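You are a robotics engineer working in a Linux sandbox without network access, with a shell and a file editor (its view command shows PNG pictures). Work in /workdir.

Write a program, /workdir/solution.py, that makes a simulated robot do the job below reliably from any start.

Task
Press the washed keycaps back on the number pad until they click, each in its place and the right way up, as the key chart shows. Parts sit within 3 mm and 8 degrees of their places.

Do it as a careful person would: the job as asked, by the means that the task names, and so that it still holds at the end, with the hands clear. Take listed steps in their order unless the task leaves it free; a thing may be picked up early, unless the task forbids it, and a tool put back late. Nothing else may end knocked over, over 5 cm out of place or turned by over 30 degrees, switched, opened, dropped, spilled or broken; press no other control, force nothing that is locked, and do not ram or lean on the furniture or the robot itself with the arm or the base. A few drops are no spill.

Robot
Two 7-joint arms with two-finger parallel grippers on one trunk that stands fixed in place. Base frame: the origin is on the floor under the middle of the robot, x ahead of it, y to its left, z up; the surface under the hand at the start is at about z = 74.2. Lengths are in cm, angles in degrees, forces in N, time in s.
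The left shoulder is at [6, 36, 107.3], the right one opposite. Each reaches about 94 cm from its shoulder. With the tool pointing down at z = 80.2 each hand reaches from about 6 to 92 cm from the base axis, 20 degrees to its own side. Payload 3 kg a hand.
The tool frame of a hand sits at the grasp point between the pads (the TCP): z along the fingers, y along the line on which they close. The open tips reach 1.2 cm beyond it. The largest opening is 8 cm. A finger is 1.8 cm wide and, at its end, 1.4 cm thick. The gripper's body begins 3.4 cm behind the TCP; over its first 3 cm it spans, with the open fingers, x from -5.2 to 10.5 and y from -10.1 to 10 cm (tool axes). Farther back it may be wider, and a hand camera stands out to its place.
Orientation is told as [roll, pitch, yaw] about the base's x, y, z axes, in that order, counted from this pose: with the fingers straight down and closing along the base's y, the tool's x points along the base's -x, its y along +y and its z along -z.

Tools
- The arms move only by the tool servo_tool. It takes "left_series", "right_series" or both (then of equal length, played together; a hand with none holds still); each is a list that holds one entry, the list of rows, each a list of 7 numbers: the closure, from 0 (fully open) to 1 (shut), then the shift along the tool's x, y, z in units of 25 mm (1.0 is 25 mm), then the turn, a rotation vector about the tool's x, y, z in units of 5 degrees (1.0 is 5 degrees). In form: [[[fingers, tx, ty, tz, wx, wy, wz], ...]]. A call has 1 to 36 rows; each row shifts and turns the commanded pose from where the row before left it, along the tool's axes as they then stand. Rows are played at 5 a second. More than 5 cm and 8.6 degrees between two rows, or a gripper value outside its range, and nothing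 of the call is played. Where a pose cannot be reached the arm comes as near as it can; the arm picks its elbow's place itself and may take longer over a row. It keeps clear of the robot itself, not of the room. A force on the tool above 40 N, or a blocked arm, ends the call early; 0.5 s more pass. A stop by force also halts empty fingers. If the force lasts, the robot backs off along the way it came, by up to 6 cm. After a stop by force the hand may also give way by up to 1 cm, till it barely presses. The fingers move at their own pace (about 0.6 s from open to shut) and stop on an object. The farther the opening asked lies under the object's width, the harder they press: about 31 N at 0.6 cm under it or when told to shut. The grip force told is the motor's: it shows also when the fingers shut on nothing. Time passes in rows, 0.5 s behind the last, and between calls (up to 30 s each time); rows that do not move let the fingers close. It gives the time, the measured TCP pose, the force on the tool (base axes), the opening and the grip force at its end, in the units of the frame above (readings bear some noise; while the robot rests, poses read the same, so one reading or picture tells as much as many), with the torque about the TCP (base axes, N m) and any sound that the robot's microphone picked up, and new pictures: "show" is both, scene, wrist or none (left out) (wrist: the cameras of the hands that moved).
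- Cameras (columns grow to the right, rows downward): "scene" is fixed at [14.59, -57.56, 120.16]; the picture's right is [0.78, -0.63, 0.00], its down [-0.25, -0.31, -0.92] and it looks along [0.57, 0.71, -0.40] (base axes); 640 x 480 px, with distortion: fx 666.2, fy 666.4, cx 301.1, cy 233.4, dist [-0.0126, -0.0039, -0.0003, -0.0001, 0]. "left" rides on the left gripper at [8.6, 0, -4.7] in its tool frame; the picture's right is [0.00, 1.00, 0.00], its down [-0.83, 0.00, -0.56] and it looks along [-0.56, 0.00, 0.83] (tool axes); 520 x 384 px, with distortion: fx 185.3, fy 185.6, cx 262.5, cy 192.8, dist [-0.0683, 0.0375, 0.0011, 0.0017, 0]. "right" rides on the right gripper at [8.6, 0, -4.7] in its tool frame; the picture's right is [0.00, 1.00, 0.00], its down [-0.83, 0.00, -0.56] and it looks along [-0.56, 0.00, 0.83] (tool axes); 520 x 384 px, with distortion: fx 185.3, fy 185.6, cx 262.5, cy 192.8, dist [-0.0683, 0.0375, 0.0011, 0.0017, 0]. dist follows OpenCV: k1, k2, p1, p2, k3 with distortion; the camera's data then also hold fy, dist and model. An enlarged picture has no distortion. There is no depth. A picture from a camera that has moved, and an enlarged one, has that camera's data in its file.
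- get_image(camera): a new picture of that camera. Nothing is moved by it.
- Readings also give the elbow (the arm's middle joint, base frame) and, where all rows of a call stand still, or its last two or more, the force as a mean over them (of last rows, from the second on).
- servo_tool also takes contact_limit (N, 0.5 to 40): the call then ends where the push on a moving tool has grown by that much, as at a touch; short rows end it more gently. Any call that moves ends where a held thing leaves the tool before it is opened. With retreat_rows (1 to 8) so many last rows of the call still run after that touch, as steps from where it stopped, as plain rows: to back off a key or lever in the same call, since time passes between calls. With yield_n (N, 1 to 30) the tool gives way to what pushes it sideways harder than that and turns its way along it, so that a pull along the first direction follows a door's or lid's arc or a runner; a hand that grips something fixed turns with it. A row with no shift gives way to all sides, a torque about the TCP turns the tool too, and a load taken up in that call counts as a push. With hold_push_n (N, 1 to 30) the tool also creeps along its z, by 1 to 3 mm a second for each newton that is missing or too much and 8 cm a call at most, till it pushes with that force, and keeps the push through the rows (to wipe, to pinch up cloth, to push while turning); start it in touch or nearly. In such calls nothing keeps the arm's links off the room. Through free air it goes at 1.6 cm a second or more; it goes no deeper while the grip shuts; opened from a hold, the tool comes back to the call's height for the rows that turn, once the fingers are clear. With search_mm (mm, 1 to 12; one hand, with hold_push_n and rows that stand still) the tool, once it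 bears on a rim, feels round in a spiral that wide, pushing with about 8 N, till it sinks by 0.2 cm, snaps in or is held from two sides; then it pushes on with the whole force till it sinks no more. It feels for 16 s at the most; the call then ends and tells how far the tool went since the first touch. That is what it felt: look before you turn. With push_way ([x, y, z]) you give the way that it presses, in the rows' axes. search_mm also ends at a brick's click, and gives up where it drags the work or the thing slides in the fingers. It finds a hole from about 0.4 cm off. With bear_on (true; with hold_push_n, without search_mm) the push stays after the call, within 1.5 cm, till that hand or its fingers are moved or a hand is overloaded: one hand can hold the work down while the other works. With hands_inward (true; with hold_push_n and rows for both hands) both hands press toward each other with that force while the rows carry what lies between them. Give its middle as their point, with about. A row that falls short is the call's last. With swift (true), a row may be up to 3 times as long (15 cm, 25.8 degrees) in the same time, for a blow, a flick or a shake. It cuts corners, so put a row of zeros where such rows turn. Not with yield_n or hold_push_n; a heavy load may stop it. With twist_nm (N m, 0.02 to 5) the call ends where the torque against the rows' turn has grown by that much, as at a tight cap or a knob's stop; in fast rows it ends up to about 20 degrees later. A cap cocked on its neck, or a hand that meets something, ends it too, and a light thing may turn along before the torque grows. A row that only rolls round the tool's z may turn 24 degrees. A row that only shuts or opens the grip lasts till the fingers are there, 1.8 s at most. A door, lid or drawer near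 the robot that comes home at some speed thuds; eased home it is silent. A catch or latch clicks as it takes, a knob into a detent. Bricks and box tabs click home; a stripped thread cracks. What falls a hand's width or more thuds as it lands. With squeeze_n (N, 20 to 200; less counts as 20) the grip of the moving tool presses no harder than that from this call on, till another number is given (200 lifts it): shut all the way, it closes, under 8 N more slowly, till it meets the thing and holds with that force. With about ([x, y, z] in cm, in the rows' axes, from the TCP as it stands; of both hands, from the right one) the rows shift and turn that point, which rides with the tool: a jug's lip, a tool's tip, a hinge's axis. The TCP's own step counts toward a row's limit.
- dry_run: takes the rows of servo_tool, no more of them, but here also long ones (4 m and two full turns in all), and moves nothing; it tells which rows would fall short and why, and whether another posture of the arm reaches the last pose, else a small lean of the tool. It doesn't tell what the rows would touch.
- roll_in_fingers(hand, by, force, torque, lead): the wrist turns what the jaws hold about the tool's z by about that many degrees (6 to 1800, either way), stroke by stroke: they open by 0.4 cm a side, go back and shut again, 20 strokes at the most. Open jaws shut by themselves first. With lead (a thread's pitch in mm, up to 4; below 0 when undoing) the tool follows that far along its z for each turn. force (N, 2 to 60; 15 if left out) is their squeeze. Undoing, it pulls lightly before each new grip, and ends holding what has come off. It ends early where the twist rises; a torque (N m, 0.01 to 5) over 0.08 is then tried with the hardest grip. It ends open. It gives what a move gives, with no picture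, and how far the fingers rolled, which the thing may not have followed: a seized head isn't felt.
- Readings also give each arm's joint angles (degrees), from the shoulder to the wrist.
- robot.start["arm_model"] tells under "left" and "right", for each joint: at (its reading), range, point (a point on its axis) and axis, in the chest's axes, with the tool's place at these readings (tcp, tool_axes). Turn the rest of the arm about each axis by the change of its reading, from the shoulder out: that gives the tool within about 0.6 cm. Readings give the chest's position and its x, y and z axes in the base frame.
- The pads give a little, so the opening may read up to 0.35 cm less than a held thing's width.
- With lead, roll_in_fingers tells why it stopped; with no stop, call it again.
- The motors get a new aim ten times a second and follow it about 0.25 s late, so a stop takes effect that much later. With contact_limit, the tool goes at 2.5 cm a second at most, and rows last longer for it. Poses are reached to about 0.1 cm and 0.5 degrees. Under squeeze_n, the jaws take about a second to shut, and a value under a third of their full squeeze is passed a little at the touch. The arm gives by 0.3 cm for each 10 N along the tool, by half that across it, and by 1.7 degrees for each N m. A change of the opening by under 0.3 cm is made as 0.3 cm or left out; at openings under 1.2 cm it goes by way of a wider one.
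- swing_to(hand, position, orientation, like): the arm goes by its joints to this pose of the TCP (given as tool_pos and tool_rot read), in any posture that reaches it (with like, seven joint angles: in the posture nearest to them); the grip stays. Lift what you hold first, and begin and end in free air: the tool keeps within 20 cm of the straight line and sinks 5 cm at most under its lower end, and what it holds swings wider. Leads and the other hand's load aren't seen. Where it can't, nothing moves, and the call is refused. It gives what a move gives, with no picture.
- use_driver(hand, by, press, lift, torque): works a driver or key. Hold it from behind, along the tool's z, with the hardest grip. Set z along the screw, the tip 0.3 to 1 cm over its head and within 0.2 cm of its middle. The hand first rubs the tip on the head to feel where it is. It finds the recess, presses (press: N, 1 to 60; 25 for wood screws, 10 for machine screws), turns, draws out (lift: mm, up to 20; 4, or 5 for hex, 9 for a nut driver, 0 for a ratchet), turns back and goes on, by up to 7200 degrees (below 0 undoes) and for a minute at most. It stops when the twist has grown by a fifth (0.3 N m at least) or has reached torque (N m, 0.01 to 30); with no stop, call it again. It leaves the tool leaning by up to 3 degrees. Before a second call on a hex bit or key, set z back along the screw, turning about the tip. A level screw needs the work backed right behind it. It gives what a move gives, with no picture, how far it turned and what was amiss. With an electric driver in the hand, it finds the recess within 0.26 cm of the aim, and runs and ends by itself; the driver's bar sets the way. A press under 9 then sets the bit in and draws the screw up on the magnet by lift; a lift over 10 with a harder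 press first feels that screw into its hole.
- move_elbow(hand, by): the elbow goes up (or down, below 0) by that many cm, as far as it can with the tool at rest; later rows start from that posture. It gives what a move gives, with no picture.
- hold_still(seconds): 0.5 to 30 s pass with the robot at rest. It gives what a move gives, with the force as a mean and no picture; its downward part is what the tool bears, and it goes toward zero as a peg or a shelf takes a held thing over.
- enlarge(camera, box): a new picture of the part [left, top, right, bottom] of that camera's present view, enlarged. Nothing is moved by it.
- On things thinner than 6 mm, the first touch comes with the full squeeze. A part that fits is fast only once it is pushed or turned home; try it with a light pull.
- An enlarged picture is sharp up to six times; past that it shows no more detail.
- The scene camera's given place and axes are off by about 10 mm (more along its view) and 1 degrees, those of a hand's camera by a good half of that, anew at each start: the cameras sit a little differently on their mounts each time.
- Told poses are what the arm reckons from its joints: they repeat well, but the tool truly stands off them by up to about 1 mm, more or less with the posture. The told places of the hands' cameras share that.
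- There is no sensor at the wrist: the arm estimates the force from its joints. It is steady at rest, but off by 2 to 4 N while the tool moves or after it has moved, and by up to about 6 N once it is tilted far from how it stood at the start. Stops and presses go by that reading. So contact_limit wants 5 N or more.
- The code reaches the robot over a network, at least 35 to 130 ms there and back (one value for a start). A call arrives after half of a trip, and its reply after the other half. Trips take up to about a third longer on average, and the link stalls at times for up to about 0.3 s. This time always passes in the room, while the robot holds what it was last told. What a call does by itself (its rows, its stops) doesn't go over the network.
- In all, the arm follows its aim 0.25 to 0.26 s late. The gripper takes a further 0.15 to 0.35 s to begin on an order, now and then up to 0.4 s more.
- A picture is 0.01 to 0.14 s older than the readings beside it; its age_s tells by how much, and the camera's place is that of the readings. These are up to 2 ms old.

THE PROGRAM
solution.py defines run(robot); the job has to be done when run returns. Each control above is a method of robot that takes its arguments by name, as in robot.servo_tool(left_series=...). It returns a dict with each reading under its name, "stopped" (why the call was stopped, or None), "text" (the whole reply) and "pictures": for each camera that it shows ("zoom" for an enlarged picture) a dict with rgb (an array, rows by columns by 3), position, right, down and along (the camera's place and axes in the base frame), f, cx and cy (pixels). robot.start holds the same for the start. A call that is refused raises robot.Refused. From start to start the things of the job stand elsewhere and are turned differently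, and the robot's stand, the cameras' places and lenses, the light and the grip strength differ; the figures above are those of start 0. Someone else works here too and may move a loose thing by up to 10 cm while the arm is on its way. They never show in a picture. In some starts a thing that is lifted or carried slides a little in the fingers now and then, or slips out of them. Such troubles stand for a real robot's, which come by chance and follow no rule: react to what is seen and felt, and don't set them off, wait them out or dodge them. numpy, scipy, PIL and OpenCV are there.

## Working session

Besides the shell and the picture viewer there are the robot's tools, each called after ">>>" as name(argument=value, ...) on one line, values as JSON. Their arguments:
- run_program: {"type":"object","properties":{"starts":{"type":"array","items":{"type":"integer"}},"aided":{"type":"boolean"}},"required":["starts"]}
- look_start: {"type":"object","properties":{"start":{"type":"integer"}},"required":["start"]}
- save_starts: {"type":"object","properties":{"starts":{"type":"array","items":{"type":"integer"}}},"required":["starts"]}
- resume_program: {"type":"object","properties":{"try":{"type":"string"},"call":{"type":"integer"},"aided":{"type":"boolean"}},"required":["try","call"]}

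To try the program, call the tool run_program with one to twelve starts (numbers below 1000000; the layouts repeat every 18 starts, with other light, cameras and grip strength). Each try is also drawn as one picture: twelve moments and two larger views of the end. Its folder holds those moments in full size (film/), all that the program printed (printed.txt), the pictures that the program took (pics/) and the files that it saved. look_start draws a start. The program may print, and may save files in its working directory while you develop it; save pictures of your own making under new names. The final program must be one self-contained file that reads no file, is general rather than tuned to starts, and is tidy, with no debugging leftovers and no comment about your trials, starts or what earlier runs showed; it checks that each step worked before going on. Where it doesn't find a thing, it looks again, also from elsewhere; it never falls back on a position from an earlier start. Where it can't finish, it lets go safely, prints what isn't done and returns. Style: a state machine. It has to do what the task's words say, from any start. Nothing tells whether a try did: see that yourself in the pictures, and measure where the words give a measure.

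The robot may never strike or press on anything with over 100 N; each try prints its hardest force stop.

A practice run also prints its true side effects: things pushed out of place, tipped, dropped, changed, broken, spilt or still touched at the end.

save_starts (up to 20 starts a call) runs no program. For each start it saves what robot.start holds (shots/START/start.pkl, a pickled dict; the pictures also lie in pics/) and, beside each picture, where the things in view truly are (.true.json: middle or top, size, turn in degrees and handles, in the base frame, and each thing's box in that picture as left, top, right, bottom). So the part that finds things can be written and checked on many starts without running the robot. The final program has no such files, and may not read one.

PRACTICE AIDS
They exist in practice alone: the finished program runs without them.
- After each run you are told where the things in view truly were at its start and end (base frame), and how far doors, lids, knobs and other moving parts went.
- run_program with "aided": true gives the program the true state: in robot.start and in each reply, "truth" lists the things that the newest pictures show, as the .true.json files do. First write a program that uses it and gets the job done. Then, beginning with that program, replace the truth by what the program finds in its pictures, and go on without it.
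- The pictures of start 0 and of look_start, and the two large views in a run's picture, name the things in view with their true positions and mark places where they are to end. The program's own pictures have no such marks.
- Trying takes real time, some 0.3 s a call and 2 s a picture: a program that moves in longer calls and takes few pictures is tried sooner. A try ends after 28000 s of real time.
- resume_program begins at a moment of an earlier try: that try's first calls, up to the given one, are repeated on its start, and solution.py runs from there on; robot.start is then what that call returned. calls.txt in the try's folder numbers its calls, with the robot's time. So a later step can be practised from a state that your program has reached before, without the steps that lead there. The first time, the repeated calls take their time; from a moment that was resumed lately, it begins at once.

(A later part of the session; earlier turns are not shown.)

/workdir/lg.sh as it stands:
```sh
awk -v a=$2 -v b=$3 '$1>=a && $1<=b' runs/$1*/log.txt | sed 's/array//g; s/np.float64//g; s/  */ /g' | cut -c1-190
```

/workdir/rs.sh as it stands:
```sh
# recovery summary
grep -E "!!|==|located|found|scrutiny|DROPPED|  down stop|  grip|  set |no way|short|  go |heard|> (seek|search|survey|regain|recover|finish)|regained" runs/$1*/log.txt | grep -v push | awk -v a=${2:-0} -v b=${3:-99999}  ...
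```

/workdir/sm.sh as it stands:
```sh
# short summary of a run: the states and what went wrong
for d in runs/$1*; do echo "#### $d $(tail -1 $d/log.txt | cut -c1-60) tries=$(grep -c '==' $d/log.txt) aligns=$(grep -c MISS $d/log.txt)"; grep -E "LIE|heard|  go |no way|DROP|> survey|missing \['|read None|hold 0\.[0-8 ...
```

>>> run_program(starts=[29,30,31,32,33,34,35,36,37,38,39,40])

```text
start 29: the program ran to its end; ended at 955 s after 688 calls; force stops 0; side effects: none; picture: runs/044_start29/film.png
truly, at the start (base frame, cm): slash keycap middle [63.7, 21.8, 74.8], turned -56.0 degrees; star keycap middle [76.6, 22.7, 74.8], turned 155.0 degrees; minus keycap middle [53.3, 25.8, 74.8], turned 125.0 degrees; seven keycap middle [67.8, -7.5, 74.8], turned -148.0 degrees; eight keycap middle [63.5, 33.7, 74.8], turned -87.0 degrees; nine keycap middle [80.1, -22.3, 74.8], turned -2.0 degrees; plus keycap middle [58.5, 17.9, 74.8], turned -139.0 degrees; four keycap middle [65.6, 39.6, 74.8], turned -22.0 degrees; five keycap middle [58.7, 30.5, 74.8], turned -133.0 degrees; six keycap middle [74.5, -23.4, 74.8], turned -38.0 degrees; one keycap middle [78.9, 11.8, 74.8], turned -153.0 degrees; two keycap middle [50.0, 34.6, 74.6], turned -86.0 degrees; three keycap middle [73.3, -16.8, 74.8], turned -48.0 degrees; enter keycap middle [86.5, -8.5, 74.8], turned -89.0 degrees; zero keycap middle [68.0, -0.5, 74.8], turned 81.0 degrees; point keycap middle [81.9, -1.0, 74.8], turned -173.0 degrees
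truly, at the end (base frame, cm): slash keycap middle [71.7, 14.0, 76.8], turned 90.0 degrees; star keycap middle [71.7, 12.0, 76.8], turned 90.0 degrees; minus keycap middle [71.7, 10.1, 76.8], turned 91.0 degrees; seven keycap middle [69.8, 15.9, 76.8], turned 90.0 degrees; eight keycap middle [69.8, 14.0, 76.8], turned 90.0 degrees; nine keycap middle [69.8, 12.0, 76.8], turned 90.0 degrees; plus keycap middle [68.9, 10.1, 76.8], turned 90.0 degrees; four keycap middle [67.9, 15.9, 76.8], turned 90.0 degrees; five keycap middle [67.9, 14.0, 76.8], turned 90.0 degrees; six keycap middle [67.9, 12.0, 76.8], turned 90.0 degrees; one keycap middle [66.0, 15.9, 76.8], turned 90.0 degrees; two keycap middle [66.0, 14.0, 76.8], turned 89.0 degrees; three keycap middle [66.0, 12.0, 76.8], turned 90.0 degrees; enter keycap middle [65.1, 10.1, 76.8], turned 89.0 degrees; zero keycap middle [64.1, 14.9, 76.8], turned 91.0 degrees; point keycap middle [64.1, 12.0, 76.8], turned 90.0 degrees
All keycaps are pressed on.

start 30: the program ran to its end; ended at 866 s after 623 calls; force stops 0; side effects: none; picture: runs/044_start30/film.png
truly, at the start (base frame, cm): slash keycap middle [66.6, 16.8, 74.8], turned 138.0 degrees; star keycap middle [63.2, 12.2, 74.8], turned 98.0 degrees; minus keycap middle [50.4, 7.2, 74.6], turned -114.0 degrees; seven keycap middle [56.7, -0.6, 74.8], turned 129.0 degrees; eight keycap middle [64.9, 23.2, 74.8], turned -78.0 degrees; nine keycap middle [58.9, -26.6, 74.8], turned 82.0 degrees; plus keycap middle [54.2, 17.9, 74.8], turned 93.0 degrees; four keycap middle [62.9, 37.4, 74.8], turned 117.0 degrees; five keycap middle [47.7, 24.5, 74.6], turned -145.0 degrees; six keycap middle [70.5, -27.6, 74.8], turned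 102.0 degrees; one keycap middle [74.1, -8.8, 74.8], turned 72.0 degrees; two keycap middle [59.4, 23.2, 74.8], turned -113.0 degrees; three keycap middle [48.9, -11.8, 74.6], turned 79.0 degrees; enter keycap middle [72.6, -18.6, 74.8], turned -158.0 degrees; zero keycap middle [62.9, -17.0, 74.8], turned 141.0 degrees; point keycap middle [60.2, -8.9, 74.8], turned 172.0 degrees
truly, at the end (base frame, cm): slash keycap middle [71.7, 4.0, 76.8], turned 90.0 degrees; star keycap middle [71.7, 2.1, 76.8], turned 89.0 degrees; minus keycap middle [71.8, 0.2, 76.8], turned 90.0 degrees; seven keycap middle [69.8, 5.9, 76.8], turned 90.0 degrees; eight keycap middle [69.8, 4.0, 76.8], turned 89.0 degrees; nine keycap middle [69.8, 2.1, 76.8], turned 90.0 degrees; plus keycap middle [68.9, 0.2, 76.8], turned 90.0 degrees; four keycap middle [67.9, 5.9, 76.8], turned 90.0 degrees; five keycap middle [67.9, 4.0, 76.8], turned 90.0 degrees; six keycap middle [67.9, 2.1, 76.8], turned 90.0 degrees; one keycap middle [66.0, 5.9, 76.8], turned 91.0 degrees; two keycap middle [66.0, 4.0, 76.8], turned 90.0 degrees; three keycap middle [66.0, 2.1, 76.8], turned 90.0 degrees; enter keycap middle [65.1, 0.2, 76.8], turned 90.0 degrees; zero keycap middle [64.1, 4.9, 76.8], turned 90.0 degrees; point keycap middle [64.1, 2.1, 76.8], turned 90.0 degrees
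All keycaps are pressed on.

start 31: the program ran to its end; ended at 1268 s after 845 calls; force stops 0; side effects: none; picture: runs/044_start31/film.png
truly, at the start (base frame, cm): slash keycap middle [57.6, -2.5, 74.8], turned 118.0 degrees; star keycap middle [79.0, 12.2, 74.8], turned 123.0 degrees; minus keycap middle [53.6, 9.9, 74.8], turned -117.0 degrees; seven keycap middle [60.6, -18.7, 74.8], turned 142.0 degrees; eight keycap middle [74.3, 10.7, 74.8], turned 30.0 degrees; nine keycap middle [85.5, -26.6, 74.8], turned 42.0 degrees; plus keycap middle [66.8, 14.2, 74.8], turned -172.0 degrees; four keycap middle [77.8, 28.4, 74.8], turned 118.0 degrees; five keycap middle [69.8, 23.8, 74.8], turned -92.0 degrees; six keycap middle [56.2, -30.8, 74.8], turned 162.0 degrees; one keycap middle [78.2, -14.6, 74.8], turned 58.0 degrees; two keycap middle [71.3, 29.9, 74.8], turned -113.0 degrees; three keycap middle [71.5, -23.7, 74.8], turned 65.0 degrees; enter keycap middle [71.3, -30.7, 74.8], turned -52.0 degrees; zero keycap middle [67.3, -12.5, 74.8], turned 105.0 degrees; point keycap middle [88.1, -14.4, 74.8], turned 38.0 degrees
truly, at the end (base frame, cm): slash keycap middle [71.7, -1.0, 76.8], turned 90.0 degrees; star keycap middle [71.7, -2.9, 76.8], turned 91.0 degrees; minus keycap middle [71.7, -4.8, 76.8], turned 90.0 degrees; seven keycap middle [69.8, 0.9, 76.8], turned 90.0 degrees; eight keycap middle [69.8, -1.0, 76.8], turned 90.0 degrees; nine keycap middle [69.8, -2.9, 76.8], turned 90.0 degrees; plus keycap middle [68.9, -4.8, 76.8], turned 91.0 degrees; four keycap middle [67.9, 0.9, 76.8], turned 90.0 degrees; five keycap middle [67.9, -1.0, 76.8], turned 90.0 degrees; six keycap middle [67.9, -2.9,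 76.8], turned 90.0 degrees; one keycap middle [66.0, 0.9, 76.8], turned 90.0 degrees; two keycap middle [66.0, -1.0, 76.8], turned 90.0 degrees; three keycap middle [66.0, -2.9, 76.8], turned 91.0 degrees; enter keycap middle [65.1, -4.8, 76.8], turned 90.0 degrees; zero keycap middle [64.1, -0.1, 76.8], turned 90.0 degrees; point keycap middle [64.1, -2.9, 76.8], turned 89.0 degrees
All keycaps are pressed on.

start 32: the program ran to its end; ended at 1233 s after 827 calls; force stops 0; side effects: none; picture: runs/044_start32/film.png
truly, at the start (base frame, cm): slash keycap middle [88.2, 13.1, 74.8], turned 41.0 degrees; star keycap middle [63.2, 26.6, 74.8], turned -168.0 degrees; minus keycap middle [60.3, 17.6, 74.8], turned -40.0 degrees; seven keycap middle [72.7, -5.5, 74.8], turned 157.0 degrees; eight keycap middle [90.8, 31.5, 74.8], turned -78.0 degrees; nine keycap middle [76.3, -17.5, 74.8], turned 104.0 degrees; plus keycap middle [77.1, 16.9, 74.8], turned 101.0 degrees; four keycap middle [78.6, 22.2, 74.8], turned 2.0 degrees; five keycap middle [52.8, 27.8, 74.6], turned -161.0 degrees; six keycap middle [72.9, -10.7, 74.8], turned 156.0 degrees; one keycap middle [86.7, 8.0, 74.8], turned 61.0 degrees; two keycap middle [59.6, 38.1, 74.8], turned 8.0 degrees; three keycap middle [61.1, -12.9, 74.8], turned 95.0 degrees; enter keycap middle [86.2, -19.4, 74.8], turned -94.0 degrees; zero keycap middle [58.8, -4.2, 74.8], turned -1.0 degrees; point keycap middle [84.8, -5.9, 74.8], turned -138.0 degrees
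truly, at the end (base frame, cm): slash keycap middle [76.7, 8.9, 76.8], turned 90.0 degrees; star keycap middle [76.7, 7.0, 76.8], turned 90.0 degrees; minus keycap middle [76.7, 5.1, 76.8], turned 90.0 degrees; seven keycap middle [74.8, 10.8, 76.8], turned 90.0 degrees; eight keycap middle [74.8, 8.9, 76.8], turned 90.0 degrees; nine keycap middle [74.8, 7.0, 76.8], turned 89.0 degrees; plus keycap middle [73.9, 5.1, 76.8], turned 89.0 degrees; four keycap middle [72.9, 10.8, 76.8], turned 90.0 degrees; five keycap middle [72.9, 8.9, 76.8], turned 88.0 degrees; six keycap middle [72.9, 7.0, 76.8], turned 90.0 degrees; one keycap middle [71.0, 10.9, 76.8], turned 90.0 degrees; two keycap middle [71.0, 8.9, 76.8], turned 90.0 degrees; three keycap middle [71.0, 7.0, 76.8], turned 90.0 degrees; enter keycap middle [70.1, 5.1, 76.8], turned 90.0 degrees; zero keycap middle [69.1, 9.9, 76.8], turned 90.0 degrees; point keycap middle [69.1, 7.0, 76.8], turned 90.0 degrees
All keycaps are pressed on.

start 33: the program ran to its end; ended at 918 s after 653 calls; force stops 0; side effects: none; picture: runs/044_start33/film.png
truly, at the start (base frame, cm): slash keycap middle [80.1, 28.3, 74.8], turned 8.0 degrees; star keycap middle [62.2, 29.0, 74.8], turned -175.0 degrees; minus keycap middle [70.9, 23.5, 74.8], turned 132.0 degrees; seven keycap middle [51.3, 1.7, 74.6], turned 137.0 degrees; eight keycap middle [67.9, 28.8, 74.8], turned 71.0 degrees; nine keycap middle [71.7, -14.7, 74.8], turned 43.0 degrees; plus keycap middle [56.6, 23.8, 74.8], turned 92.0 degrees; four keycap middle [89.4, 48.5, 74.8], turned -155.0 degrees; five keycap middle [51.7, 38.1, 74.6], turned -3.0 degrees; six keycap middle [52.3, -6.7, 74.6], turned 72.0 degrees;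 one keycap middle [59.1, 9.7, 74.8], turned 29.0 degrees; two keycap middle [79.9, 39.3, 74.8], turned 115.0 degrees; three keycap middle [76.1, -16.3, 74.8], turned 107.0 degrees; enter keycap middle [72.3, -9.3, 74.8], turned -125.0 degrees; zero keycap middle [77.1, 2.3, 74.8], turned 167.0 degrees; point keycap middle [78.5, 7.5, 74.8], turned -129.0 degrees
truly, at the end (base frame, cm): slash keycap middle [71.7, 14.0, 76.8], turned 90.0 degrees; star keycap middle [71.7, 12.1, 76.8], turned 90.0 degrees; minus keycap middle [71.7, 10.2, 76.8], turned 89.0 degrees; seven keycap middle [69.8, 15.9, 76.8], turned 89.0 degrees; eight keycap middle [69.8, 14.0, 76.8], turned 90.0 degrees; nine keycap middle [69.8, 12.1, 76.8], turned 90.0 degrees; plus keycap middle [68.9, 10.2, 76.8], turned 90.0 degrees; four keycap middle [67.9, 15.9, 76.8], turned 90.0 degrees; five keycap middle [67.9, 14.0, 76.8], turned 90.0 degrees; six keycap middle [67.9, 12.1, 76.8], turned 90.0 degrees; one keycap middle [66.0, 15.9, 76.8], turned 90.0 degrees; two keycap middle [66.0, 14.0, 76.8], turned 90.0 degrees; three keycap middle [66.0, 12.1, 76.8], turned 91.0 degrees; enter keycap middle [65.1, 10.2, 76.8], turned 90.0 degrees; zero keycap middle [64.1, 14.9, 76.8], turned 90.0 degrees; point keycap middle [64.1, 12.1, 76.8], turned 90.0 degrees
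All keycaps are pressed on.

start 34: the program ran to its end; ended at 892 s after 651 calls; force stops 0; side effects: none; picture: runs/044_start34/film.png
truly, at the start (base frame, cm): slash keycap middle [77.8, 14.8, 74.8], turned -63.0 degrees; star keycap middle [72.0, 17.4, 74.8], turned 100.0 degrees; minus keycap middle [58.0, 5.8, 74.8], turned 143.0 degrees; seven keycap middle [67.0, -5.4, 74.8], turned 132.0 degrees; eight keycap middle [85.1, 27.0, 74.8], turned -91.0 degrees; nine keycap middle [81.1, -24.0, 74.8], turned -111.0 degrees; plus keycap middle [48.6, 14.2, 74.6], turned 77.0 degrees; four keycap middle [70.3, 38.8, 74.8], turned 26.0 degrees; five keycap middle [72.0, 32.5, 74.8], turned 105.0 degrees; six keycap middle [58.1, -19.2, 74.8], turned 113.0 degrees; one keycap middle [82.5, 0.2, 74.8], turned -14.0 degrees; two keycap middle [54.3, 25.4, 74.8], turned 175.0 degrees; three keycap middle [61.9, -13.1, 74.8], turned -73.0 degrees; enter keycap middle [77.0, -19.2, 74.8], turned 40.0 degrees; zero keycap middle [46.7, -5.5, 74.6], turned -140.0 degrees; point keycap middle [79.8, -7.0, 74.8], turned -136.0 degrees
truly, at the end (base frame, cm): slash keycap middle [71.7, 4.0, 76.8], turned 90.0 degrees; star keycap middle [71.7, 2.0, 76.8], turned 90.0 degrees; minus keycap middle [71.7, 0.1, 76.8], turned 90.0 degrees; seven keycap middle [69.8, 5.9, 76.8], turned 90.0 degrees; eight keycap middle [69.8, 4.0, 76.8], turned 90.0 degrees; nine keycap middle [69.8, 2.1, 76.8], turned 90.0 degrees; plus keycap middle [68.9, 0.1, 76.8], turned 90.0 degrees; four keycap middle [67.9, 5.9, 76.8], turned 90.0 degrees; five keycap middle [67.9, 4.0, 76.8], turned 90.0 degrees; six keycap middle [67.9, 2.1, 76.8], turned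 90.0 degrees; one keycap middle [66.0, 5.9, 76.8], turned 90.0 degrees; two keycap middle [66.0, 4.0, 76.8], turned 90.0 degrees; three keycap middle [66.0, 2.1, 76.8], turned 90.0 degrees; enter keycap middle [65.1, 0.1, 76.8], turned 91.0 degrees; zero keycap middle [64.1, 4.9, 76.8], turned 90.0 degrees; point keycap middle [64.1, 2.1, 76.8], turned 89.0 degrees
All keycaps are pressed on.

start 35: the program ran to its end; ended at 1006 s after 711 calls; force stops 0; side effects: none; picture: runs/044_start35/film.png
truly, at the start (base frame, cm): slash keycap middle [75.0, 10.9, 74.8], turned 99.0 degrees; star keycap middle [69.8, 19.3, 74.8], turned 148.0 degrees; minus keycap middle [66.5, 13.4, 74.8], turned -113.0 degrees; seven keycap middle [55.6, -4.5, 74.8], turned 66.0 degrees; eight keycap middle [74.6, 22.4, 74.8], turned 126.0 degrees; nine keycap middle [61.0, -33.4, 74.8], turned -168.0 degrees; plus keycap middle [75.8, 16.2, 74.8], turned 69.0 degrees; four keycap middle [67.3, 23.4, 74.8], turned 61.0 degrees; five keycap middle [62.7, 11.8, 74.8], turned 101.0 degrees; six keycap middle [68.1, -18.6, 74.8], turned 161.0 degrees; one keycap middle [79.7, -6.4, 74.8], turned 127.0 degrees; two keycap middle [60.5, 23.4, 74.8], turned 107.0 degrees; three keycap middle [65.2, -23.1, 74.8], turned -81.0 degrees; enter keycap middle [75.0, -20.4, 74.8], turned 6.0 degrees; zero keycap middle [54.9, -10.5, 74.8], turned 34.0 degrees; point keycap middle [71.2, -12.7, 74.8], turned 76.0 degrees
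truly, at the end (base frame, cm): slash keycap middle [71.7, 3.9, 76.8], turned 89.0 degrees; star keycap middle [71.7, 2.0, 76.8], turned 90.0 degrees; minus keycap middle [71.7, 0.1, 76.8], turned 90.0 degrees; seven keycap middle [69.9, 5.9, 76.8], turned 90.0 degrees; eight keycap middle [69.8, 4.0, 76.8], turned 90.0 degrees; nine keycap middle [69.8, 2.1, 76.8], turned 90.0 degrees; plus keycap middle [68.9, 0.1, 76.8], turned 89.0 degrees; four keycap middle [67.9, 5.9, 76.8], turned 89.0 degrees; five keycap middle [67.9, 4.0, 76.8], turned 90.0 degrees; six keycap middle [67.9, 2.1, 76.8], turned 90.0 degrees; one keycap middle [66.0, 5.9, 76.8], turned 90.0 degrees; two keycap middle [66.0, 4.0, 76.8], turned 89.0 degrees; three keycap middle [66.0, 2.1, 76.8], turned 90.0 degrees; enter keycap middle [65.1, 0.2, 76.8], turned 89.0 degrees; zero keycap middle [64.1, 4.9, 76.8], turned 90.0 degrees; point keycap middle [64.1, 2.1, 76.8], turned 89.0 degrees
All keycaps are pressed on.

start 36: the program ran to its end; ended at 864 s after 648 calls; force stops 0; side effects: none; picture: runs/044_start36/film.png
truly, at the start (base frame, cm): slash keycap middle [75.7, 13.2, 74.8], turned 42.0 degrees; star keycap middle [74.8, 22.4, 74.8], turned 14.0 degrees; minus keycap middle [66.6, 12.4, 74.8], turned -158.0 degrees; seven keycap middle [73.3, -10.2, 74.8], turned -113.0 degrees; eight keycap middle [90.5, 26.2, 74.8], turned 119.0 degrees; nine keycap middle [62.9, -15.3, 74.8], turned 60.0 degrees; plus keycap middle [65.6, 20.6, 74.8], turned -34.0 degrees; four keycap middle [68.5, 43.7, 74.8], turned 116.0 degrees; five keycap middle [57.2, 20.7, 74.8], turned -82.0 degrees; six keycap middle [68.7, -24.9, 74.8], turned 173.0 degrees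; one keycap middle [55.9, -0.9, 74.8], turned 83.0 degrees; two keycap middle [65.9, 28.7, 74.8], turned 137.0 degrees; three keycap middle [54.2, -20.3, 74.8], turned 1.0 degrees; enter keycap middle [60.3, -10.3, 74.8], turned -79.0 degrees; zero keycap middle [53.2, -13.9, 74.8], turned 166.0 degrees; point keycap middle [59.2, -5.1, 74.8], turned 82.0 degrees
truly, at the end (base frame, cm): slash keycap middle [71.7, 4.0, 76.8], turned 90.0 degrees; star keycap middle [71.7, 2.1, 76.8], turned 90.0 degrees; minus keycap middle [71.7, 0.2, 76.8], turned 90.0 degrees; seven keycap middle [69.8, 5.9, 76.8], turned 90.0 degrees; eight keycap middle [69.8, 4.0, 76.8], turned 91.0 degrees; nine keycap middle [69.8, 2.1, 76.8], turned 90.0 degrees; plus keycap middle [68.9, 0.2, 76.8], turned 90.0 degrees; four keycap middle [67.9, 5.9, 76.8], turned 90.0 degrees; five keycap middle [67.9, 4.0, 76.8], turned 89.0 degrees; six keycap middle [67.9, 2.1, 76.8], turned 90.0 degrees; one keycap middle [66.0, 5.9, 76.8], turned 90.0 degrees; two keycap middle [66.0, 4.0, 76.8], turned 90.0 degrees; three keycap middle [66.0, 2.1, 76.8], turned 91.0 degrees; enter keycap middle [65.1, 0.2, 76.8], turned 90.0 degrees; zero keycap middle [64.1, 4.9, 76.8], turned 90.0 degrees; point keycap middle [64.1, 2.1, 76.8], turned 90.0 degrees
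All keycaps are pressed on.

start 37: the program ran to its end; ended at 826 s after 603 calls; force stops 0; side effects: none; picture: runs/044_start37/film.png
truly, at the start (base frame, cm): slash keycap middle [78.0, 9.1, 74.8], turned -71.0 degrees; star keycap middle [67.2, 23.4, 74.8], turned 30.0 degrees; minus keycap middle [72.7, 13.6, 74.8], turned -159.0 degrees; seven keycap middle [56.4, -2.1, 74.8], turned -32.0 degrees; eight keycap middle [77.5, 33.6, 74.8], turned -109.0 degrees; nine keycap middle [81.4, -30.2, 74.8], turned 174.0 degrees; plus keycap middle [50.4, 7.6, 74.6], turned -178.0 degrees; four keycap middle [73.4, 24.1, 74.8], turned 149.0 degrees; five keycap middle [63.4, 28.8, 74.8], turned -89.0 degrees; six keycap middle [59.2, -29.8, 74.8], turned -121.0 degrees; one keycap middle [67.7, -6.7, 74.8], turned 145.0 degrees; two keycap middle [55.3, 34.5, 74.8], turned -72.0 degrees; three keycap middle [56.8, -15.2, 74.8], turned -24.0 degrees; enter keycap middle [73.2, -18.8, 74.8], turned -83.0 degrees; zero keycap middle [65.3, -20.6, 74.8], turned -140.0 degrees; point keycap middle [77.4, -12.8, 74.8], turned -133.0 degrees
truly, at the end (base frame, cm): slash keycap middle [71.7, 4.0, 76.8], turned 90.0 degrees; star keycap middle [71.7, 2.1, 76.8], turned 90.0 degrees; minus keycap middle [71.7, 0.2, 76.8], turned 90.0 degrees; seven keycap middle [69.8, 5.9, 76.8], turned 90.0 degrees; eight keycap middle [69.8, 4.0, 76.8], turned 90.0 degrees; nine keycap middle [69.8, 2.1, 76.8], turned 91.0 degrees; plus keycap middle [68.9, 0.2, 76.8], turned 91.0 degrees; four keycap middle [67.9, 5.9, 76.8], turned 90.0 degrees; five keycap middle [67.9, 4.0, 76.8], turned 90.0 degrees; six keycap middle [67.9, 2.1, 76.8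], turned 91.0 degrees; one keycap middle [66.0, 5.9, 76.8], turned 90.0 degrees; two keycap middle [66.0, 4.0, 76.8], turned 89.0 degrees; three keycap middle [66.0, 2.1, 76.8], turned 90.0 degrees; enter keycap middle [65.1, 0.2, 76.8], turned 90.0 degrees; zero keycap middle [64.1, 4.9, 76.8], turned 90.0 degrees; point keycap middle [64.1, 2.1, 76.8], turned 90.0 degrees
All keycaps are pressed on.

start 38: the program ran to its end; ended at 913 s after 663 calls; force stops 0; side effects: none; picture: runs/044_start38/film.png
truly, at the start (base frame, cm): slash keycap middle [74.9, 6.1, 74.8], turned -81.0 degrees; star keycap middle [75.2, 10.1, 74.8], turned 14.0 degrees; minus keycap middle [54.9, 4.4, 74.8], turned -91.0 degrees; seven keycap middle [59.5, -11.1, 74.8], turned 180.0 degrees; eight keycap middle [74.4, 20.7, 74.8], turned 120.0 degrees; nine keycap middle [83.0, -22.2, 74.8], turned 23.0 degrees; plus keycap middle [70.8, 7.6, 74.8], turned -13.0 degrees; four keycap middle [60.2, 20.2, 74.8], turned -18.0 degrees; five keycap middle [67.1, 15.9, 74.8], turned 178.0 degrees; six keycap middle [54.1, -30.0, 74.8], turned 99.0 degrees; one keycap middle [79.7, -8.2, 74.8], turned -96.0 degrees; two keycap middle [45.5, 23.2, 74.6], turned -20.0 degrees; three keycap middle [65.7, -13.7, 74.8], turned 83.0 degrees; enter keycap middle [69.3, -27.8, 74.8], turned 23.0 degrees; zero keycap middle [45.7, -16.8, 74.6], turned -105.0 degrees; point keycap middle [58.3, -20.2, 74.8], turned 129.0 degrees
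truly, at the end (base frame, cm): slash keycap middle [71.7, -1.0, 76.8], turned 90.0 degrees; star keycap middle [71.7, -2.9, 76.8], turned 90.0 degrees; minus keycap middle [71.7, -4.9, 76.8], turned 90.0 degrees; seven keycap middle [69.8, 0.9, 76.8], turned 90.0 degrees; eight keycap middle [69.8, -1.0, 76.8], turned 90.0 degrees; nine keycap middle [69.8, -2.9, 76.8], turned 90.0 degrees; plus keycap middle [68.9, -4.9, 76.8], turned 90.0 degrees; four keycap middle [67.9, 0.9, 76.8], turned 90.0 degrees; five keycap middle [67.9, -1.0, 76.8], turned 90.0 degrees; six keycap middle [67.9, -2.9, 76.8], turned 90.0 degrees; one keycap middle [66.0, 0.9, 76.8], turned 90.0 degrees; two keycap middle [66.0, -1.0, 76.8], turned 90.0 degrees; three keycap middle [66.0, -2.9, 76.8], turned 91.0 degrees; enter keycap middle [65.1, -4.9, 76.8], turned 90.0 degrees; zero keycap middle [64.1, -0.1, 76.8], turned 90.0 degrees; point keycap middle [64.1, -2.9, 76.8], turned 90.0 degrees
All keycaps are pressed on.

start 39: the program ran to its end; ended at 814 s after 601 calls; force stops 0; side effects: none; picture: runs/044_start39/film.png
truly, at the start (base frame, cm): slash keycap middle [83.3, 2.0, 74.8], turned 109.0 degrees; star keycap middle [79.5, 22.4, 74.8], turned 36.0 degrees; minus keycap middle [62.1, 15.8, 74.8], turned -169.0 degrees; seven keycap middle [75.2, -0.9, 74.8], turned 56.0 degrees; eight keycap middle [67.2, 28.5, 74.8], turned 96.0 degrees; nine keycap middle [66.8, -26.4, 74.8], turned 95.0 degrees; plus keycap middle [64.6, 23.8, 74.8], turned -68.0 degrees; four keycap middle [81.1, 38.9, 74.8], turned 118.0 degrees; five keycap middle [73.6, 28.6, 74.8], turned -96.0 degrees; six keycap middle [55.8, -18.5, 74.8], turned 137.0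 degrees; one keycap middle [76.0, -6.0, 74.8], turned 5.0 degrees; two keycap middle [61.0, 37.9, 74.8], turned 102.0 degrees; three keycap middle [53.9, -10.4, 74.8], turned -104.0 degrees; enter keycap middle [70.4, -18.4, 74.8], turned 157.0 degrees; zero keycap middle [53.7, -3.7, 74.8], turned -144.0 degrees; point keycap middle [67.2, -2.1, 74.8], turned 156.0 degrees
truly, at the end (base frame, cm): slash keycap middle [71.7, 9.0, 76.8], turned 90.0 degrees; star keycap middle [71.7, 7.1, 76.8], turned 90.0 degrees; minus keycap middle [71.7, 5.2, 76.8], turned 90.0 degrees; seven keycap middle [69.8, 10.9, 76.8], turned 90.0 degrees; eight keycap middle [69.8, 9.0, 76.8], turned 90.0 degrees; nine keycap middle [69.8, 7.1, 76.8], turned 90.0 degrees; plus keycap middle [68.9, 5.2, 76.8], turned 90.0 degrees; four keycap middle [67.9, 10.9, 76.8], turned 90.0 degrees; five keycap middle [67.9, 9.0, 76.8], turned 90.0 degrees; six keycap middle [67.9, 7.1, 76.8], turned 91.0 degrees; one keycap middle [66.0, 10.9, 76.8], turned 90.0 degrees; two keycap middle [66.0, 9.0, 76.8], turned 90.0 degrees; three keycap middle [66.0, 7.1, 76.8], turned 90.0 degrees; enter keycap middle [65.1, 5.2, 76.8], turned 91.0 degrees; zero keycap middle [64.1, 9.9, 76.8], turned 90.0 degrees; point keycap middle [64.1, 7.1, 76.8], turned 90.0 degrees
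All keycaps are pressed on.

start 40: the program ran to its end; ended at 919 s after 682 calls; force stops 0; side effects: none; picture: runs/044_start40/film.png
truly, at the start (base frame, cm): slash keycap middle [79.5, 25.4, 74.8], turned 26.0 degrees; star keycap middle [72.4, 23.1, 74.8], turned 106.0 degrees; minus keycap middle [69.2, 30.9, 74.8], turned -41.0 degrees; seven keycap middle [67.3, 9.4, 74.8], turned 165.0 degrees; eight keycap middle [79.6, 34.6, 74.8], turned 111.0 degrees; nine keycap middle [73.2, -15.8, 74.8], turned 18.0 degrees; plus keycap middle [53.5, 21.3, 74.6], turned 23.0 degrees; four keycap middle [83.7, 41.2, 74.8], turned -12.0 degrees; five keycap middle [74.5, 33.7, 74.8], turned -117.0 degrees; six keycap middle [82.3, -22.4, 74.8], turned 141.0 degrees; one keycap middle [88.6, -4.5, 74.8], turned 149.0 degrees; two keycap middle [73.7, 28.1, 74.8], turned -133.0 degrees; three keycap middle [67.4, -6.7, 74.8], turned 24.0 degrees; enter keycap middle [77.7, 1.5, 74.8], turned 47.0 degrees; zero keycap middle [86.0, 3.7, 74.8], turned -24.0 degrees; point keycap middle [89.8, -10.3, 74.8], turned -172.0 degrees
truly, at the end (base frame, cm): slash keycap middle [81.7, 13.9, 76.8], turned 90.0 degrees; star keycap middle [81.7, 12.0, 76.8], turned 90.0 degrees; minus keycap middle [81.7, 10.1, 76.8], turned 90.0 degrees; seven keycap middle [79.8, 15.9, 76.8], turned 88.0 degrees; eight keycap middle [79.8, 13.9, 76.8], turned 90.0 degrees; nine keycap middle [79.8, 12.0, 76.8], turned 91.0 degrees; plus keycap middle [78.9, 10.1, 76.8], turned 91.0 degrees; four keycap middle [77.9, 15.9, 76.8], turned 89.0 degrees; five keycap middle [77.9, 13.9, 76.8], turned 90.0 degrees; six keycap middle [77.9, 12.0, 76.8],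 turned 90.0 degrees; one keycap middle [76.0, 15.9, 76.8], turned 90.0 degrees; two keycap middle [76.0, 13.9, 76.8], turned 90.0 degrees; three keycap middle [76.0, 12.0, 76.8], turned 88.0 degrees; enter keycap middle [75.1, 10.1, 76.8], turned 91.0 degrees; zero keycap middle [74.1, 14.9, 76.8], turned 88.0 degrees; point keycap middle [74.1, 12.0, 76.8], turned 90.0 degrees
All keycaps are pressed on.
```

```bash
cd /workdir && sh sm.sh 044 8
```

```text
#### runs/044_start29 685 > finish minus t=947 tries=23 aligns=20
434 DROPPED [67.92 3.03 78.67 -0.1 0.2 0.2 ] None
435 > seek one t=586
658 > review eight t=908
667 review doubts minus
676 > review minus t=934
#### runs/044_start30 620 > finish minus t=857 tries=18 aligns=18
278 read None [ 72.58 -18.56 74.16] 
278 > seek enter t=355
593 > review eight t=816
602 review doubts minus
611 > review minus t=843
#### runs/044_start31 842 > finish minus t=1258 tries=24 aligns=29
194 go left [71.72 -2.96 79.65 -0.69 0.3 0.17] [ 1.09 2.3 -0.04 0.39 -0. 5.23] stopped in row 6 (left hand): the held thing left t
195 DROPPED [72.81 -0.65 79.62 -0.3 0.3 5.5 ] None
196 > seek star t=249
209 > search star t=267
234 found 8 [(0.9, -1, ''), (0.9, -1, ''), (0.9, -1, '')]
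249 read None [ 55.45 -13.97 75.58] 
249 > seek star t=370
256 read None [ 56.65 -13.88 74.27] 
#### runs/044_start32 824 > finish eight t=1225 tries=27 aligns=18
239 read None [ 72.89 -10.66 74.25] 
239 > seek six t=312
329 go right [ 70.07 5.19 79.77 0.38 0.05 89.66] [-0. -0.01 -0.04 -0.08 0.15 0.14] stopped in row 14 (right hand): the held thing 
330 DROPPED [ 70.07 5.18 79.73 0.3 0.2 89.7 ] None
342 > seek enter t=457
355 > search enter t=478
380 found 8 [(0.34, 1, ''), (0.34, 1, ''), (0.34, 1, '')]
394 read None [ 63.49 7.93 75.25] 
#### runs/044_start33 650 > finish eight t=910 tries=21 aligns=19
353 read None [ 70.91 23.48 74.15] 
353 > seek minus t=497
540 heard ['heard: snap, click']
641 > review eight t=898
#### runs/044_start34 648 > finish eight t=883 tries=20 aligns=20
637 > review eight t=868
#### runs/044_start35 708 > finish minus t=998 tries=20 aligns=23
345 heard ['heard: click, click']
345 go left [ 71.69 4.05 79.55 0.7 -0.39 -89.79] [-0.04 -0.12 0.03 -0.1 0.09 -0.21] stopped in row 5 (left hand): the held thing l
346 DROPPED [ 71.65 3.94 79.61 0.6 -0.4 -89.9 ] None
356 > seek slash t=459
369 > search slash t=480
397 found 8 [(0.51, 1, ''), (0.47, 1, ''), (0.2, 1, '')]
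533 go right [69.88 2.12 79.73 -1.62 0.02 -0.55] [-2.35 -9.92 0.01 0.62 0.08 28.25] stopped in row 12 (right hand): the held thing
534 DROPPED [67.54 -7.81 79.74 -1. 0.1 27.7 ] None
#### runs/044_start36 645 > finish minus t=856 tries=19 aligns=22
108 read None [ 53.27 -13.88 74.14] 
108 > seek zero t=116
618 > review eight t=816
627 review doubts minus
636 > review minus t=842
#### runs/044_start37 600 > finish eight t=818 tries=18 aligns=19
591 > review eight t=806
#### runs/044_start38 660 > finish minus t=904 tries=20 aligns=19
631 > review eight t=862
640 review doubts minus
651 > review minus t=891
#### runs/044_start39 598 > finish eight t=806 tries=18 aligns=19
589 > review eight t=794
#### runs/044_start40 679 > finish minus t=912 tries=22 aligns=23
332 read None [ 77.77 1.68 74.27] 
332 > seek enter t=434
652 > review eight t=873
661 review doubts minus
670 > review minus t=898
```

View /workdir/runs/044_start32/film.png

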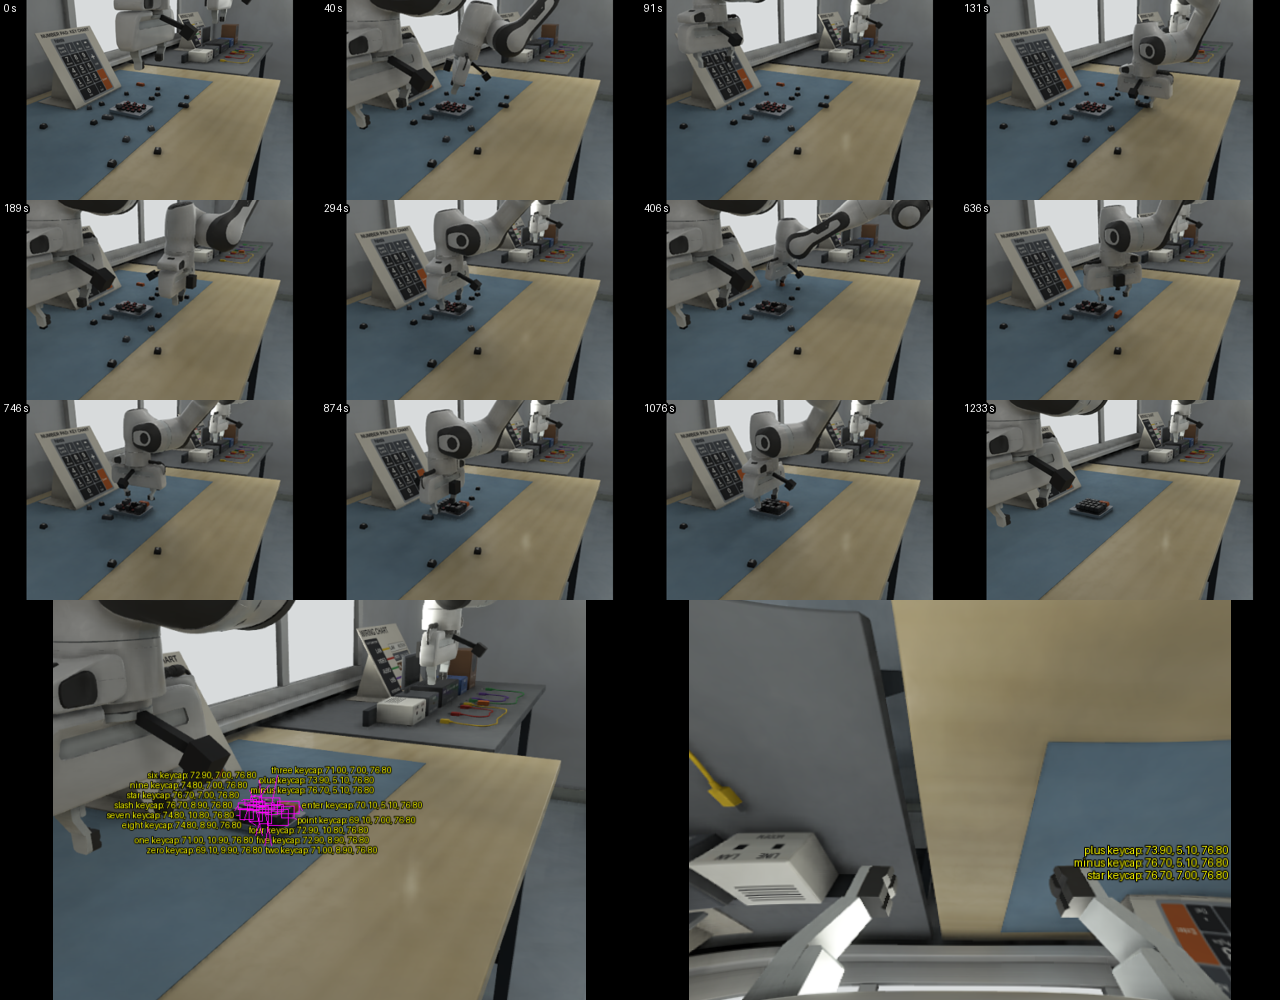

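```bash
cd /workdir && grep -h -E "REV minus|scrutiny" runs/04[04]*/log.txt | sed 's/  */ /g' | cut -c1-80 | awk '/REV/{printf "\n"} {printf "%s |", $0}' | head -40; echo; grep -h "REV" runs/04[04]*/log.txt | grep -v minus | awk '{print $4}' | sort -n | uniq -c | head; grep -n -A22 "^def lie_in" src/*.py | cut -d- -f3- ; grep -n -A6 -E "^def (is_home|on_stem|resting)" src/*.py | cut -d- -f3-
```

```text
597 REV minus 0.97 [ 0. -0. -0.15 -0.05 -0.35 1.2 ] |
661 REV minus 0.57 [-0.11 -0.07 -0.01 -0.53 1.68 0.56] |672 scrutiny 3 0.99 [ 0.01 -0. -0.16 -0.16 -0.23 0.14] |
681 REV minus 0.99 [ 0. 0. -0.16 0.02 -0.21 0.05] |
601 REV minus 0.66 [-0.05 -0.03 -0.08 0.11 0.2 1.37] |610 scrutiny 3 0.99 [ 0. 0. -0.16 -0.19 -0.17 1.31] |
619 REV minus 0.65 [-0.05 -0.03 -0.08 0.14 0.15 1.37] |
631 REV minus 0.9 [-0.01 -0.02 -0.14 -0.43 -0.04 0.25] |
669 REV minus 0.78 [-0.01 -0.03 -0.12 -0.73 -0.36 -0.29] |678 scrutiny 3 1.0 [ 0.01 0. -0.16 0.01 -0.24 -0.03] |
687 REV minus 0.99 [ 0. 0. -0.16 0.15 -0.18 -0.01] |
610 REV minus 0.85 [-0.01 -0.03 -0.13 -0.79 -0.11 -0.04] |
626 REV minus 0.99 [ 0. 0. -0.16 0.12 -0.16 -1.57] |
635 REV minus 0.82 [-0.01 -0.01 -0.12 0.1 -0.36 -0.03] |
591 REV minus 0.99 [ 0. 0. -0.16 0.08 -0.12 -1.06] |297 scrutiny 3 0.11 [-1.26 -0.94 -0.02 -3.79 1.13 -7.52] |699 scrutiny 3 0.12 [-0.49 -0.13 -0.02 -1.77 1.85 7.96] |
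1061 REV minus 0.99 [-0. 0.01 -0.17 0.16 0.1 0.25] |
667 REV minus 0.7 [-0.03 -0.04 -0.1 -0.75 -0.09 1.05] |676 scrutiny 3 1.0 [ 0. 0. -0.16 -0.06 -0.2 1.14] |
685 REV minus 0.54 [-0.1 -0.05 -0.02 -0.4 1.24 1.33] |
602 REV minus 0.71 [-0.03 -0.03 -0.09 -0.31 -0.07 -0. ] |611 scrutiny 3 1.0 [ 0.01 0. -0.16 0. -0.3 0.08] |
620 REV minus 0.99 [ 0. 0. -0.16 0.17 -0.17 0.08] |
822 REV minus 0.7 [-0.04 -0.03 -0.09 -0.39 0. 0.22] |833 scrutiny 3 0.99 [ 0. 0.01 -0.16 -0.07 -0.14 0.3 ] |
842 REV minus 0.95 [-0. 0. -0.15 0.17 -0.17 0.15] |342 scrutiny 3 0.22 [ -0.04 -0.65 -0.03 -1.07 -8.36 -13.78] |
824 REV minus 0.99 [ 0. 0.01 -0.17 0.14 0.02 0.48] |562 scrutiny 3 1.0 [ 0. 0.01 -0.16 0.09 -0.14 -0.52] |
650 REV minus 0.95 [-0.01 -0.02 -0.14 -0.6 -0.09 -0.52] |
648 REV minus 0.98 [-0. 0.01 -0.17 0.17 0.21 0.13] |356 scrutiny 3 0.08 [ -0.88 -1.04 0.05 -14.97 1.1 0.17] |
690 REV minus 0.7 [-0.03 -0.04 -0.1 -0.71 0.16 0.23] |699 scrutiny 3 1.0 [ 0. 0. -0.16 0.08 -0.2 0.28] |
708 REV minus 0.71 [-0.04 -0.04 -0.11 -0.56 0.56 0.44] |
627 REV minus 0.68 [-0.04 -0.04 -0.09 -0.61 0.2 0.21] |636 scrutiny 3 1.0 [ 0.01 0. -0.16 0.04 -0.22 0.27] |
645 REV minus 0.99 [ 0. 0. -0.16 0.1 -0.23 0.14] |
600 REV minus 0.99 [ 0. 0. -0.16 0.07 -0.19 0.29] |
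640 REV minus 0.68 [-0.05 -0.03 -0.09 -0.14 0.13 0.37] |651 scrutiny 3 1.0 [ 0. -0. -0.16 -0.07 -0.21 0.39] |
660 REV minus 0.99 [ 0. 0. -0.16 0.11 -0.16 0.37] |
598 REV minus 0.8 [-0.03 -0.02 -0.12 -0.12 0.13 -0.05] |
661 REV minus 0.68 [-0.05 -0.03 -0.09 -0.26 0.45 0.66] |670 scrutiny 3 1.0 [ 0. 0. -0.16 -0.04 -0.19 0.54] |
679 REV minus 0.69 [-0.04 -0.04 -0.09 -0.7 0.03 0.49] |
      1 0.8
      1 0.95
      3 0.96
      7 0.97
     19 0.98
    233 0.99
    135 1.0
src/d_caps.py:174:def lie_in(views, key):
    """From views in the pad's axes: the nudge from a cap that rests on its stem to the real one, and the match."""
    guesses = [legend_guesses(view, [key], resting(key), 0.6, range(-16, 17, 8))[0][2] for view in views]
    cap, match = max((fit_legend(views, key, guess, [0.3, 0.3, 0.05 * len(views), 10, 10, 10]) for guess in guesses),
                     key=lambda fit: fit[1])
    return difference(resting(key), cap), match


def on_stem(lie, leeway=1.0):
    return np.linalg.norm(lie[:3]) < 0.25 * leeway and (np.abs(lie[3:]) < np.multiply([4.5, 4.5, 7.2], leeway)).all()


def is_home(lie):
    return on_stem(lie) and UNSNAPPED + lie[2] < SEAT + 0.05
src/b_geometry.py:87:def resting(key):
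    """A cap on its stem before it is pressed, in the pad's axes."""
    return frame(SLOT[key] + [0, 0, UNSNAPPED])


def corners(box):
    return np.array(list(itertools.product(*box)), float)

src/d_caps.py:182:def on_stem(lie, leeway=1.0):
    return np.linalg.norm(lie[:3]) < 0.25 * leeway and (np.abs(lie[3:]) < np.multiply([4.5, 4.5, 7.2], leeway)).all()


src/d_caps.py:186:def is_home(lie):
    return on_stem(lie) and UNSNAPPED + lie[2] < SEAT + 0.05
```

```bash
cd /workdir && sh lg.sh 044_start33 530 548; sh rs.sh 044_start31 190 420 | head -50
```

```text
530 hold 0.97 [-0. 0. -0.01 0.21 0. 0.14] [ 0.04 0.02 1.25 -0.77 0. 0.31]
530 pad 2408 1.0 [ 0. 0. -0. 0.05 -0.05 0.07]
530 > align seven t=742
532 hold 0.97 [-0. -0. 0. -0.22 0. -0.12] [ 0.04 0.02 1.25 -0.55 0. 0.43]
532 pad 2077 1.0 [ 0.03 0.01 -0. -0.01 -0.08 -0. ]
532 MISS 0.8 [ 0.03 -0.05 -0.01 -0.23 -0.06 -0.39]
534 hold 0.97 [-0. 0. 0. 0.16 0. 0.05] [ 0.04 0.02 1.25 -0.71 0. 0.38]
534 pad 2290 1.0 [-0.03 -0. -0. 0.01 0.05 -0.01]
534 MISS 1.21 [ 0.01 -0. 0.01 -0.08 -0.01 0.16]
534 > release seven t=748
536 > inspect seven t=752
537 pad 3070 1.0 [ 0.02 -0.04 0.03 -0.15 0.04 -0.06]
537 LIE 1.0 [-0.02 0.01 -0.01 -0.17 0.04 2.82]
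537 > straighten seven t=752
540 heard ['heard: snap, click']
542 > inspect seven t=764
543 pad 3054 1.0 [-0.02 0.03 -0. 0.01 0.04 -0.01]
543 LIE 0.99 [-0.08 -0.01 -0.08 -0.22 0.34 -0.5 ]
543 > press seven t=764
547 push 0.7 [-0.5 -0.9 5.7] [ 0. 0.] [ 0.07 -0. -0.41 -0.35 -0.19 0. ] ['heard: click'] None
548 push 1.05 [-2.8 0.3 12.2] [-0.02 -0.04] [ 0.1 0.01 -0.45 -0.85 -0.19 -0.2 ] [] None
191 grip 1.71 1.71 None
194 go left [71.72 -2.96 79.65 -0.69 0.3 0.17] [ 1.09 2.3 -0.04 0.39 -0. 5.23] stopped in row 6 left hand: the held thing left the tool
195 DROPPED [72.81 -0.65 79.62 -0.3 0.3 5.5 ] None
196 > seek star t=249
209 > search star t=267
228 located [72.81 -0.65 77.17] 6 [0.69 -1 '' 0.69 -1 '' 0.69 -1 '']
234 found 8 [0.9 -1 '' 0.9 -1 '' 0.9 -1 '']
234 == star pinch_plan left [ 76.87 1.21 75.62 0. 0. 13.23] []
241 grip 1.77 1.77 None
246 set [ 55.39 -13.97 75.83 0. 50. -179.98] None [-0.03 -0.03 -0.05 0. -0.1 0.18] tilt 129
249 > seek star t=370
256 > search star t=384
275 located [ 56.65 -13.88 75.27] 6 [0.56 -1 '' 0.55 -1 '' 0.55 -1 '']
285 found 8 [0.72 -1 '' 0.72 -1 '' 0.72 -1 '']
285 == star pinch_plan left [ 56.52 -13.97 75.84 -0. -20. 0.24] []
294 grip 1.74 1.74 None
299 set [ 55.05 -13.97 75.83 0. 50. -179.98] None [ 0.04 -0.01 -0.03 -0.3 0. -0.32] tilt 109
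302 > seek star t=497
308 > search star t=508
327 located [ 55.83 -13.87 75.27] 6 [0.47 1 '' 0.46 1 '' 0.35 -1 '']
333 found 8 [0.74 1 '' 0.74 1 '' 0.7 -1 '']
333 == star pinch_plan right [ 56.17 -13.95 75.86 0. -20. 180.23] []
340 grip 1.74 1.74 None
345 set [ 69.94 -12.52 75.86 0. 50. -89.98] None [ 0.01 0.05 0. 0.1 0. 0.08] tilt 34
```

```bash
cd /workdir && cat lk2.py | head -30; sh lg.sh 044_start29 658 668 | grep -v REV; python3 lk2.py 044_start29:659-667
```

```text
# usage: lk2.py RUN:n,n,... RUN:n ... -> v/a.png
from lk import *
ims=[];lab=[]
for a in sys.argv[1:]:
    run,ns=a.split(':'); L=looks(run)
    if '-' in ns: lo,hi=map(int,ns.split('-')); ns=[n for n in sorted(L) if lo<=n<=hi]
    else: ns=[min(L,key=lambda m:abs(m-int(n))) for n in ns.split(',')]
    for n in ns:
        d=L[n]; v=view(d); im=pic(v)
        if d['held'] is not None: outline(im,v,d['key'],d['tool']@d['held'])
        ims.append(im); lab.append(f"{n} {d['names'][-2] if len(d['names'])>1 else ''} {d['key']}")
mont(ims,3,'v/a.png',lab)
658 > choose eight t=908
658 > review eight t=908
661 pad 5016 1.0 [ 0.03 -0.03 -0.04 -0.09 -0.04 0.01]
664 pad 4582 1.0 [ 0. 0.03 0.01 0.16 -0.09 -0. ]
667 pad 5051 1.0 [-0.03 -0.03 0.02 -0.04 0.02 0. ]
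667 review doubts minus
667 > scrutinise minus t=919
```

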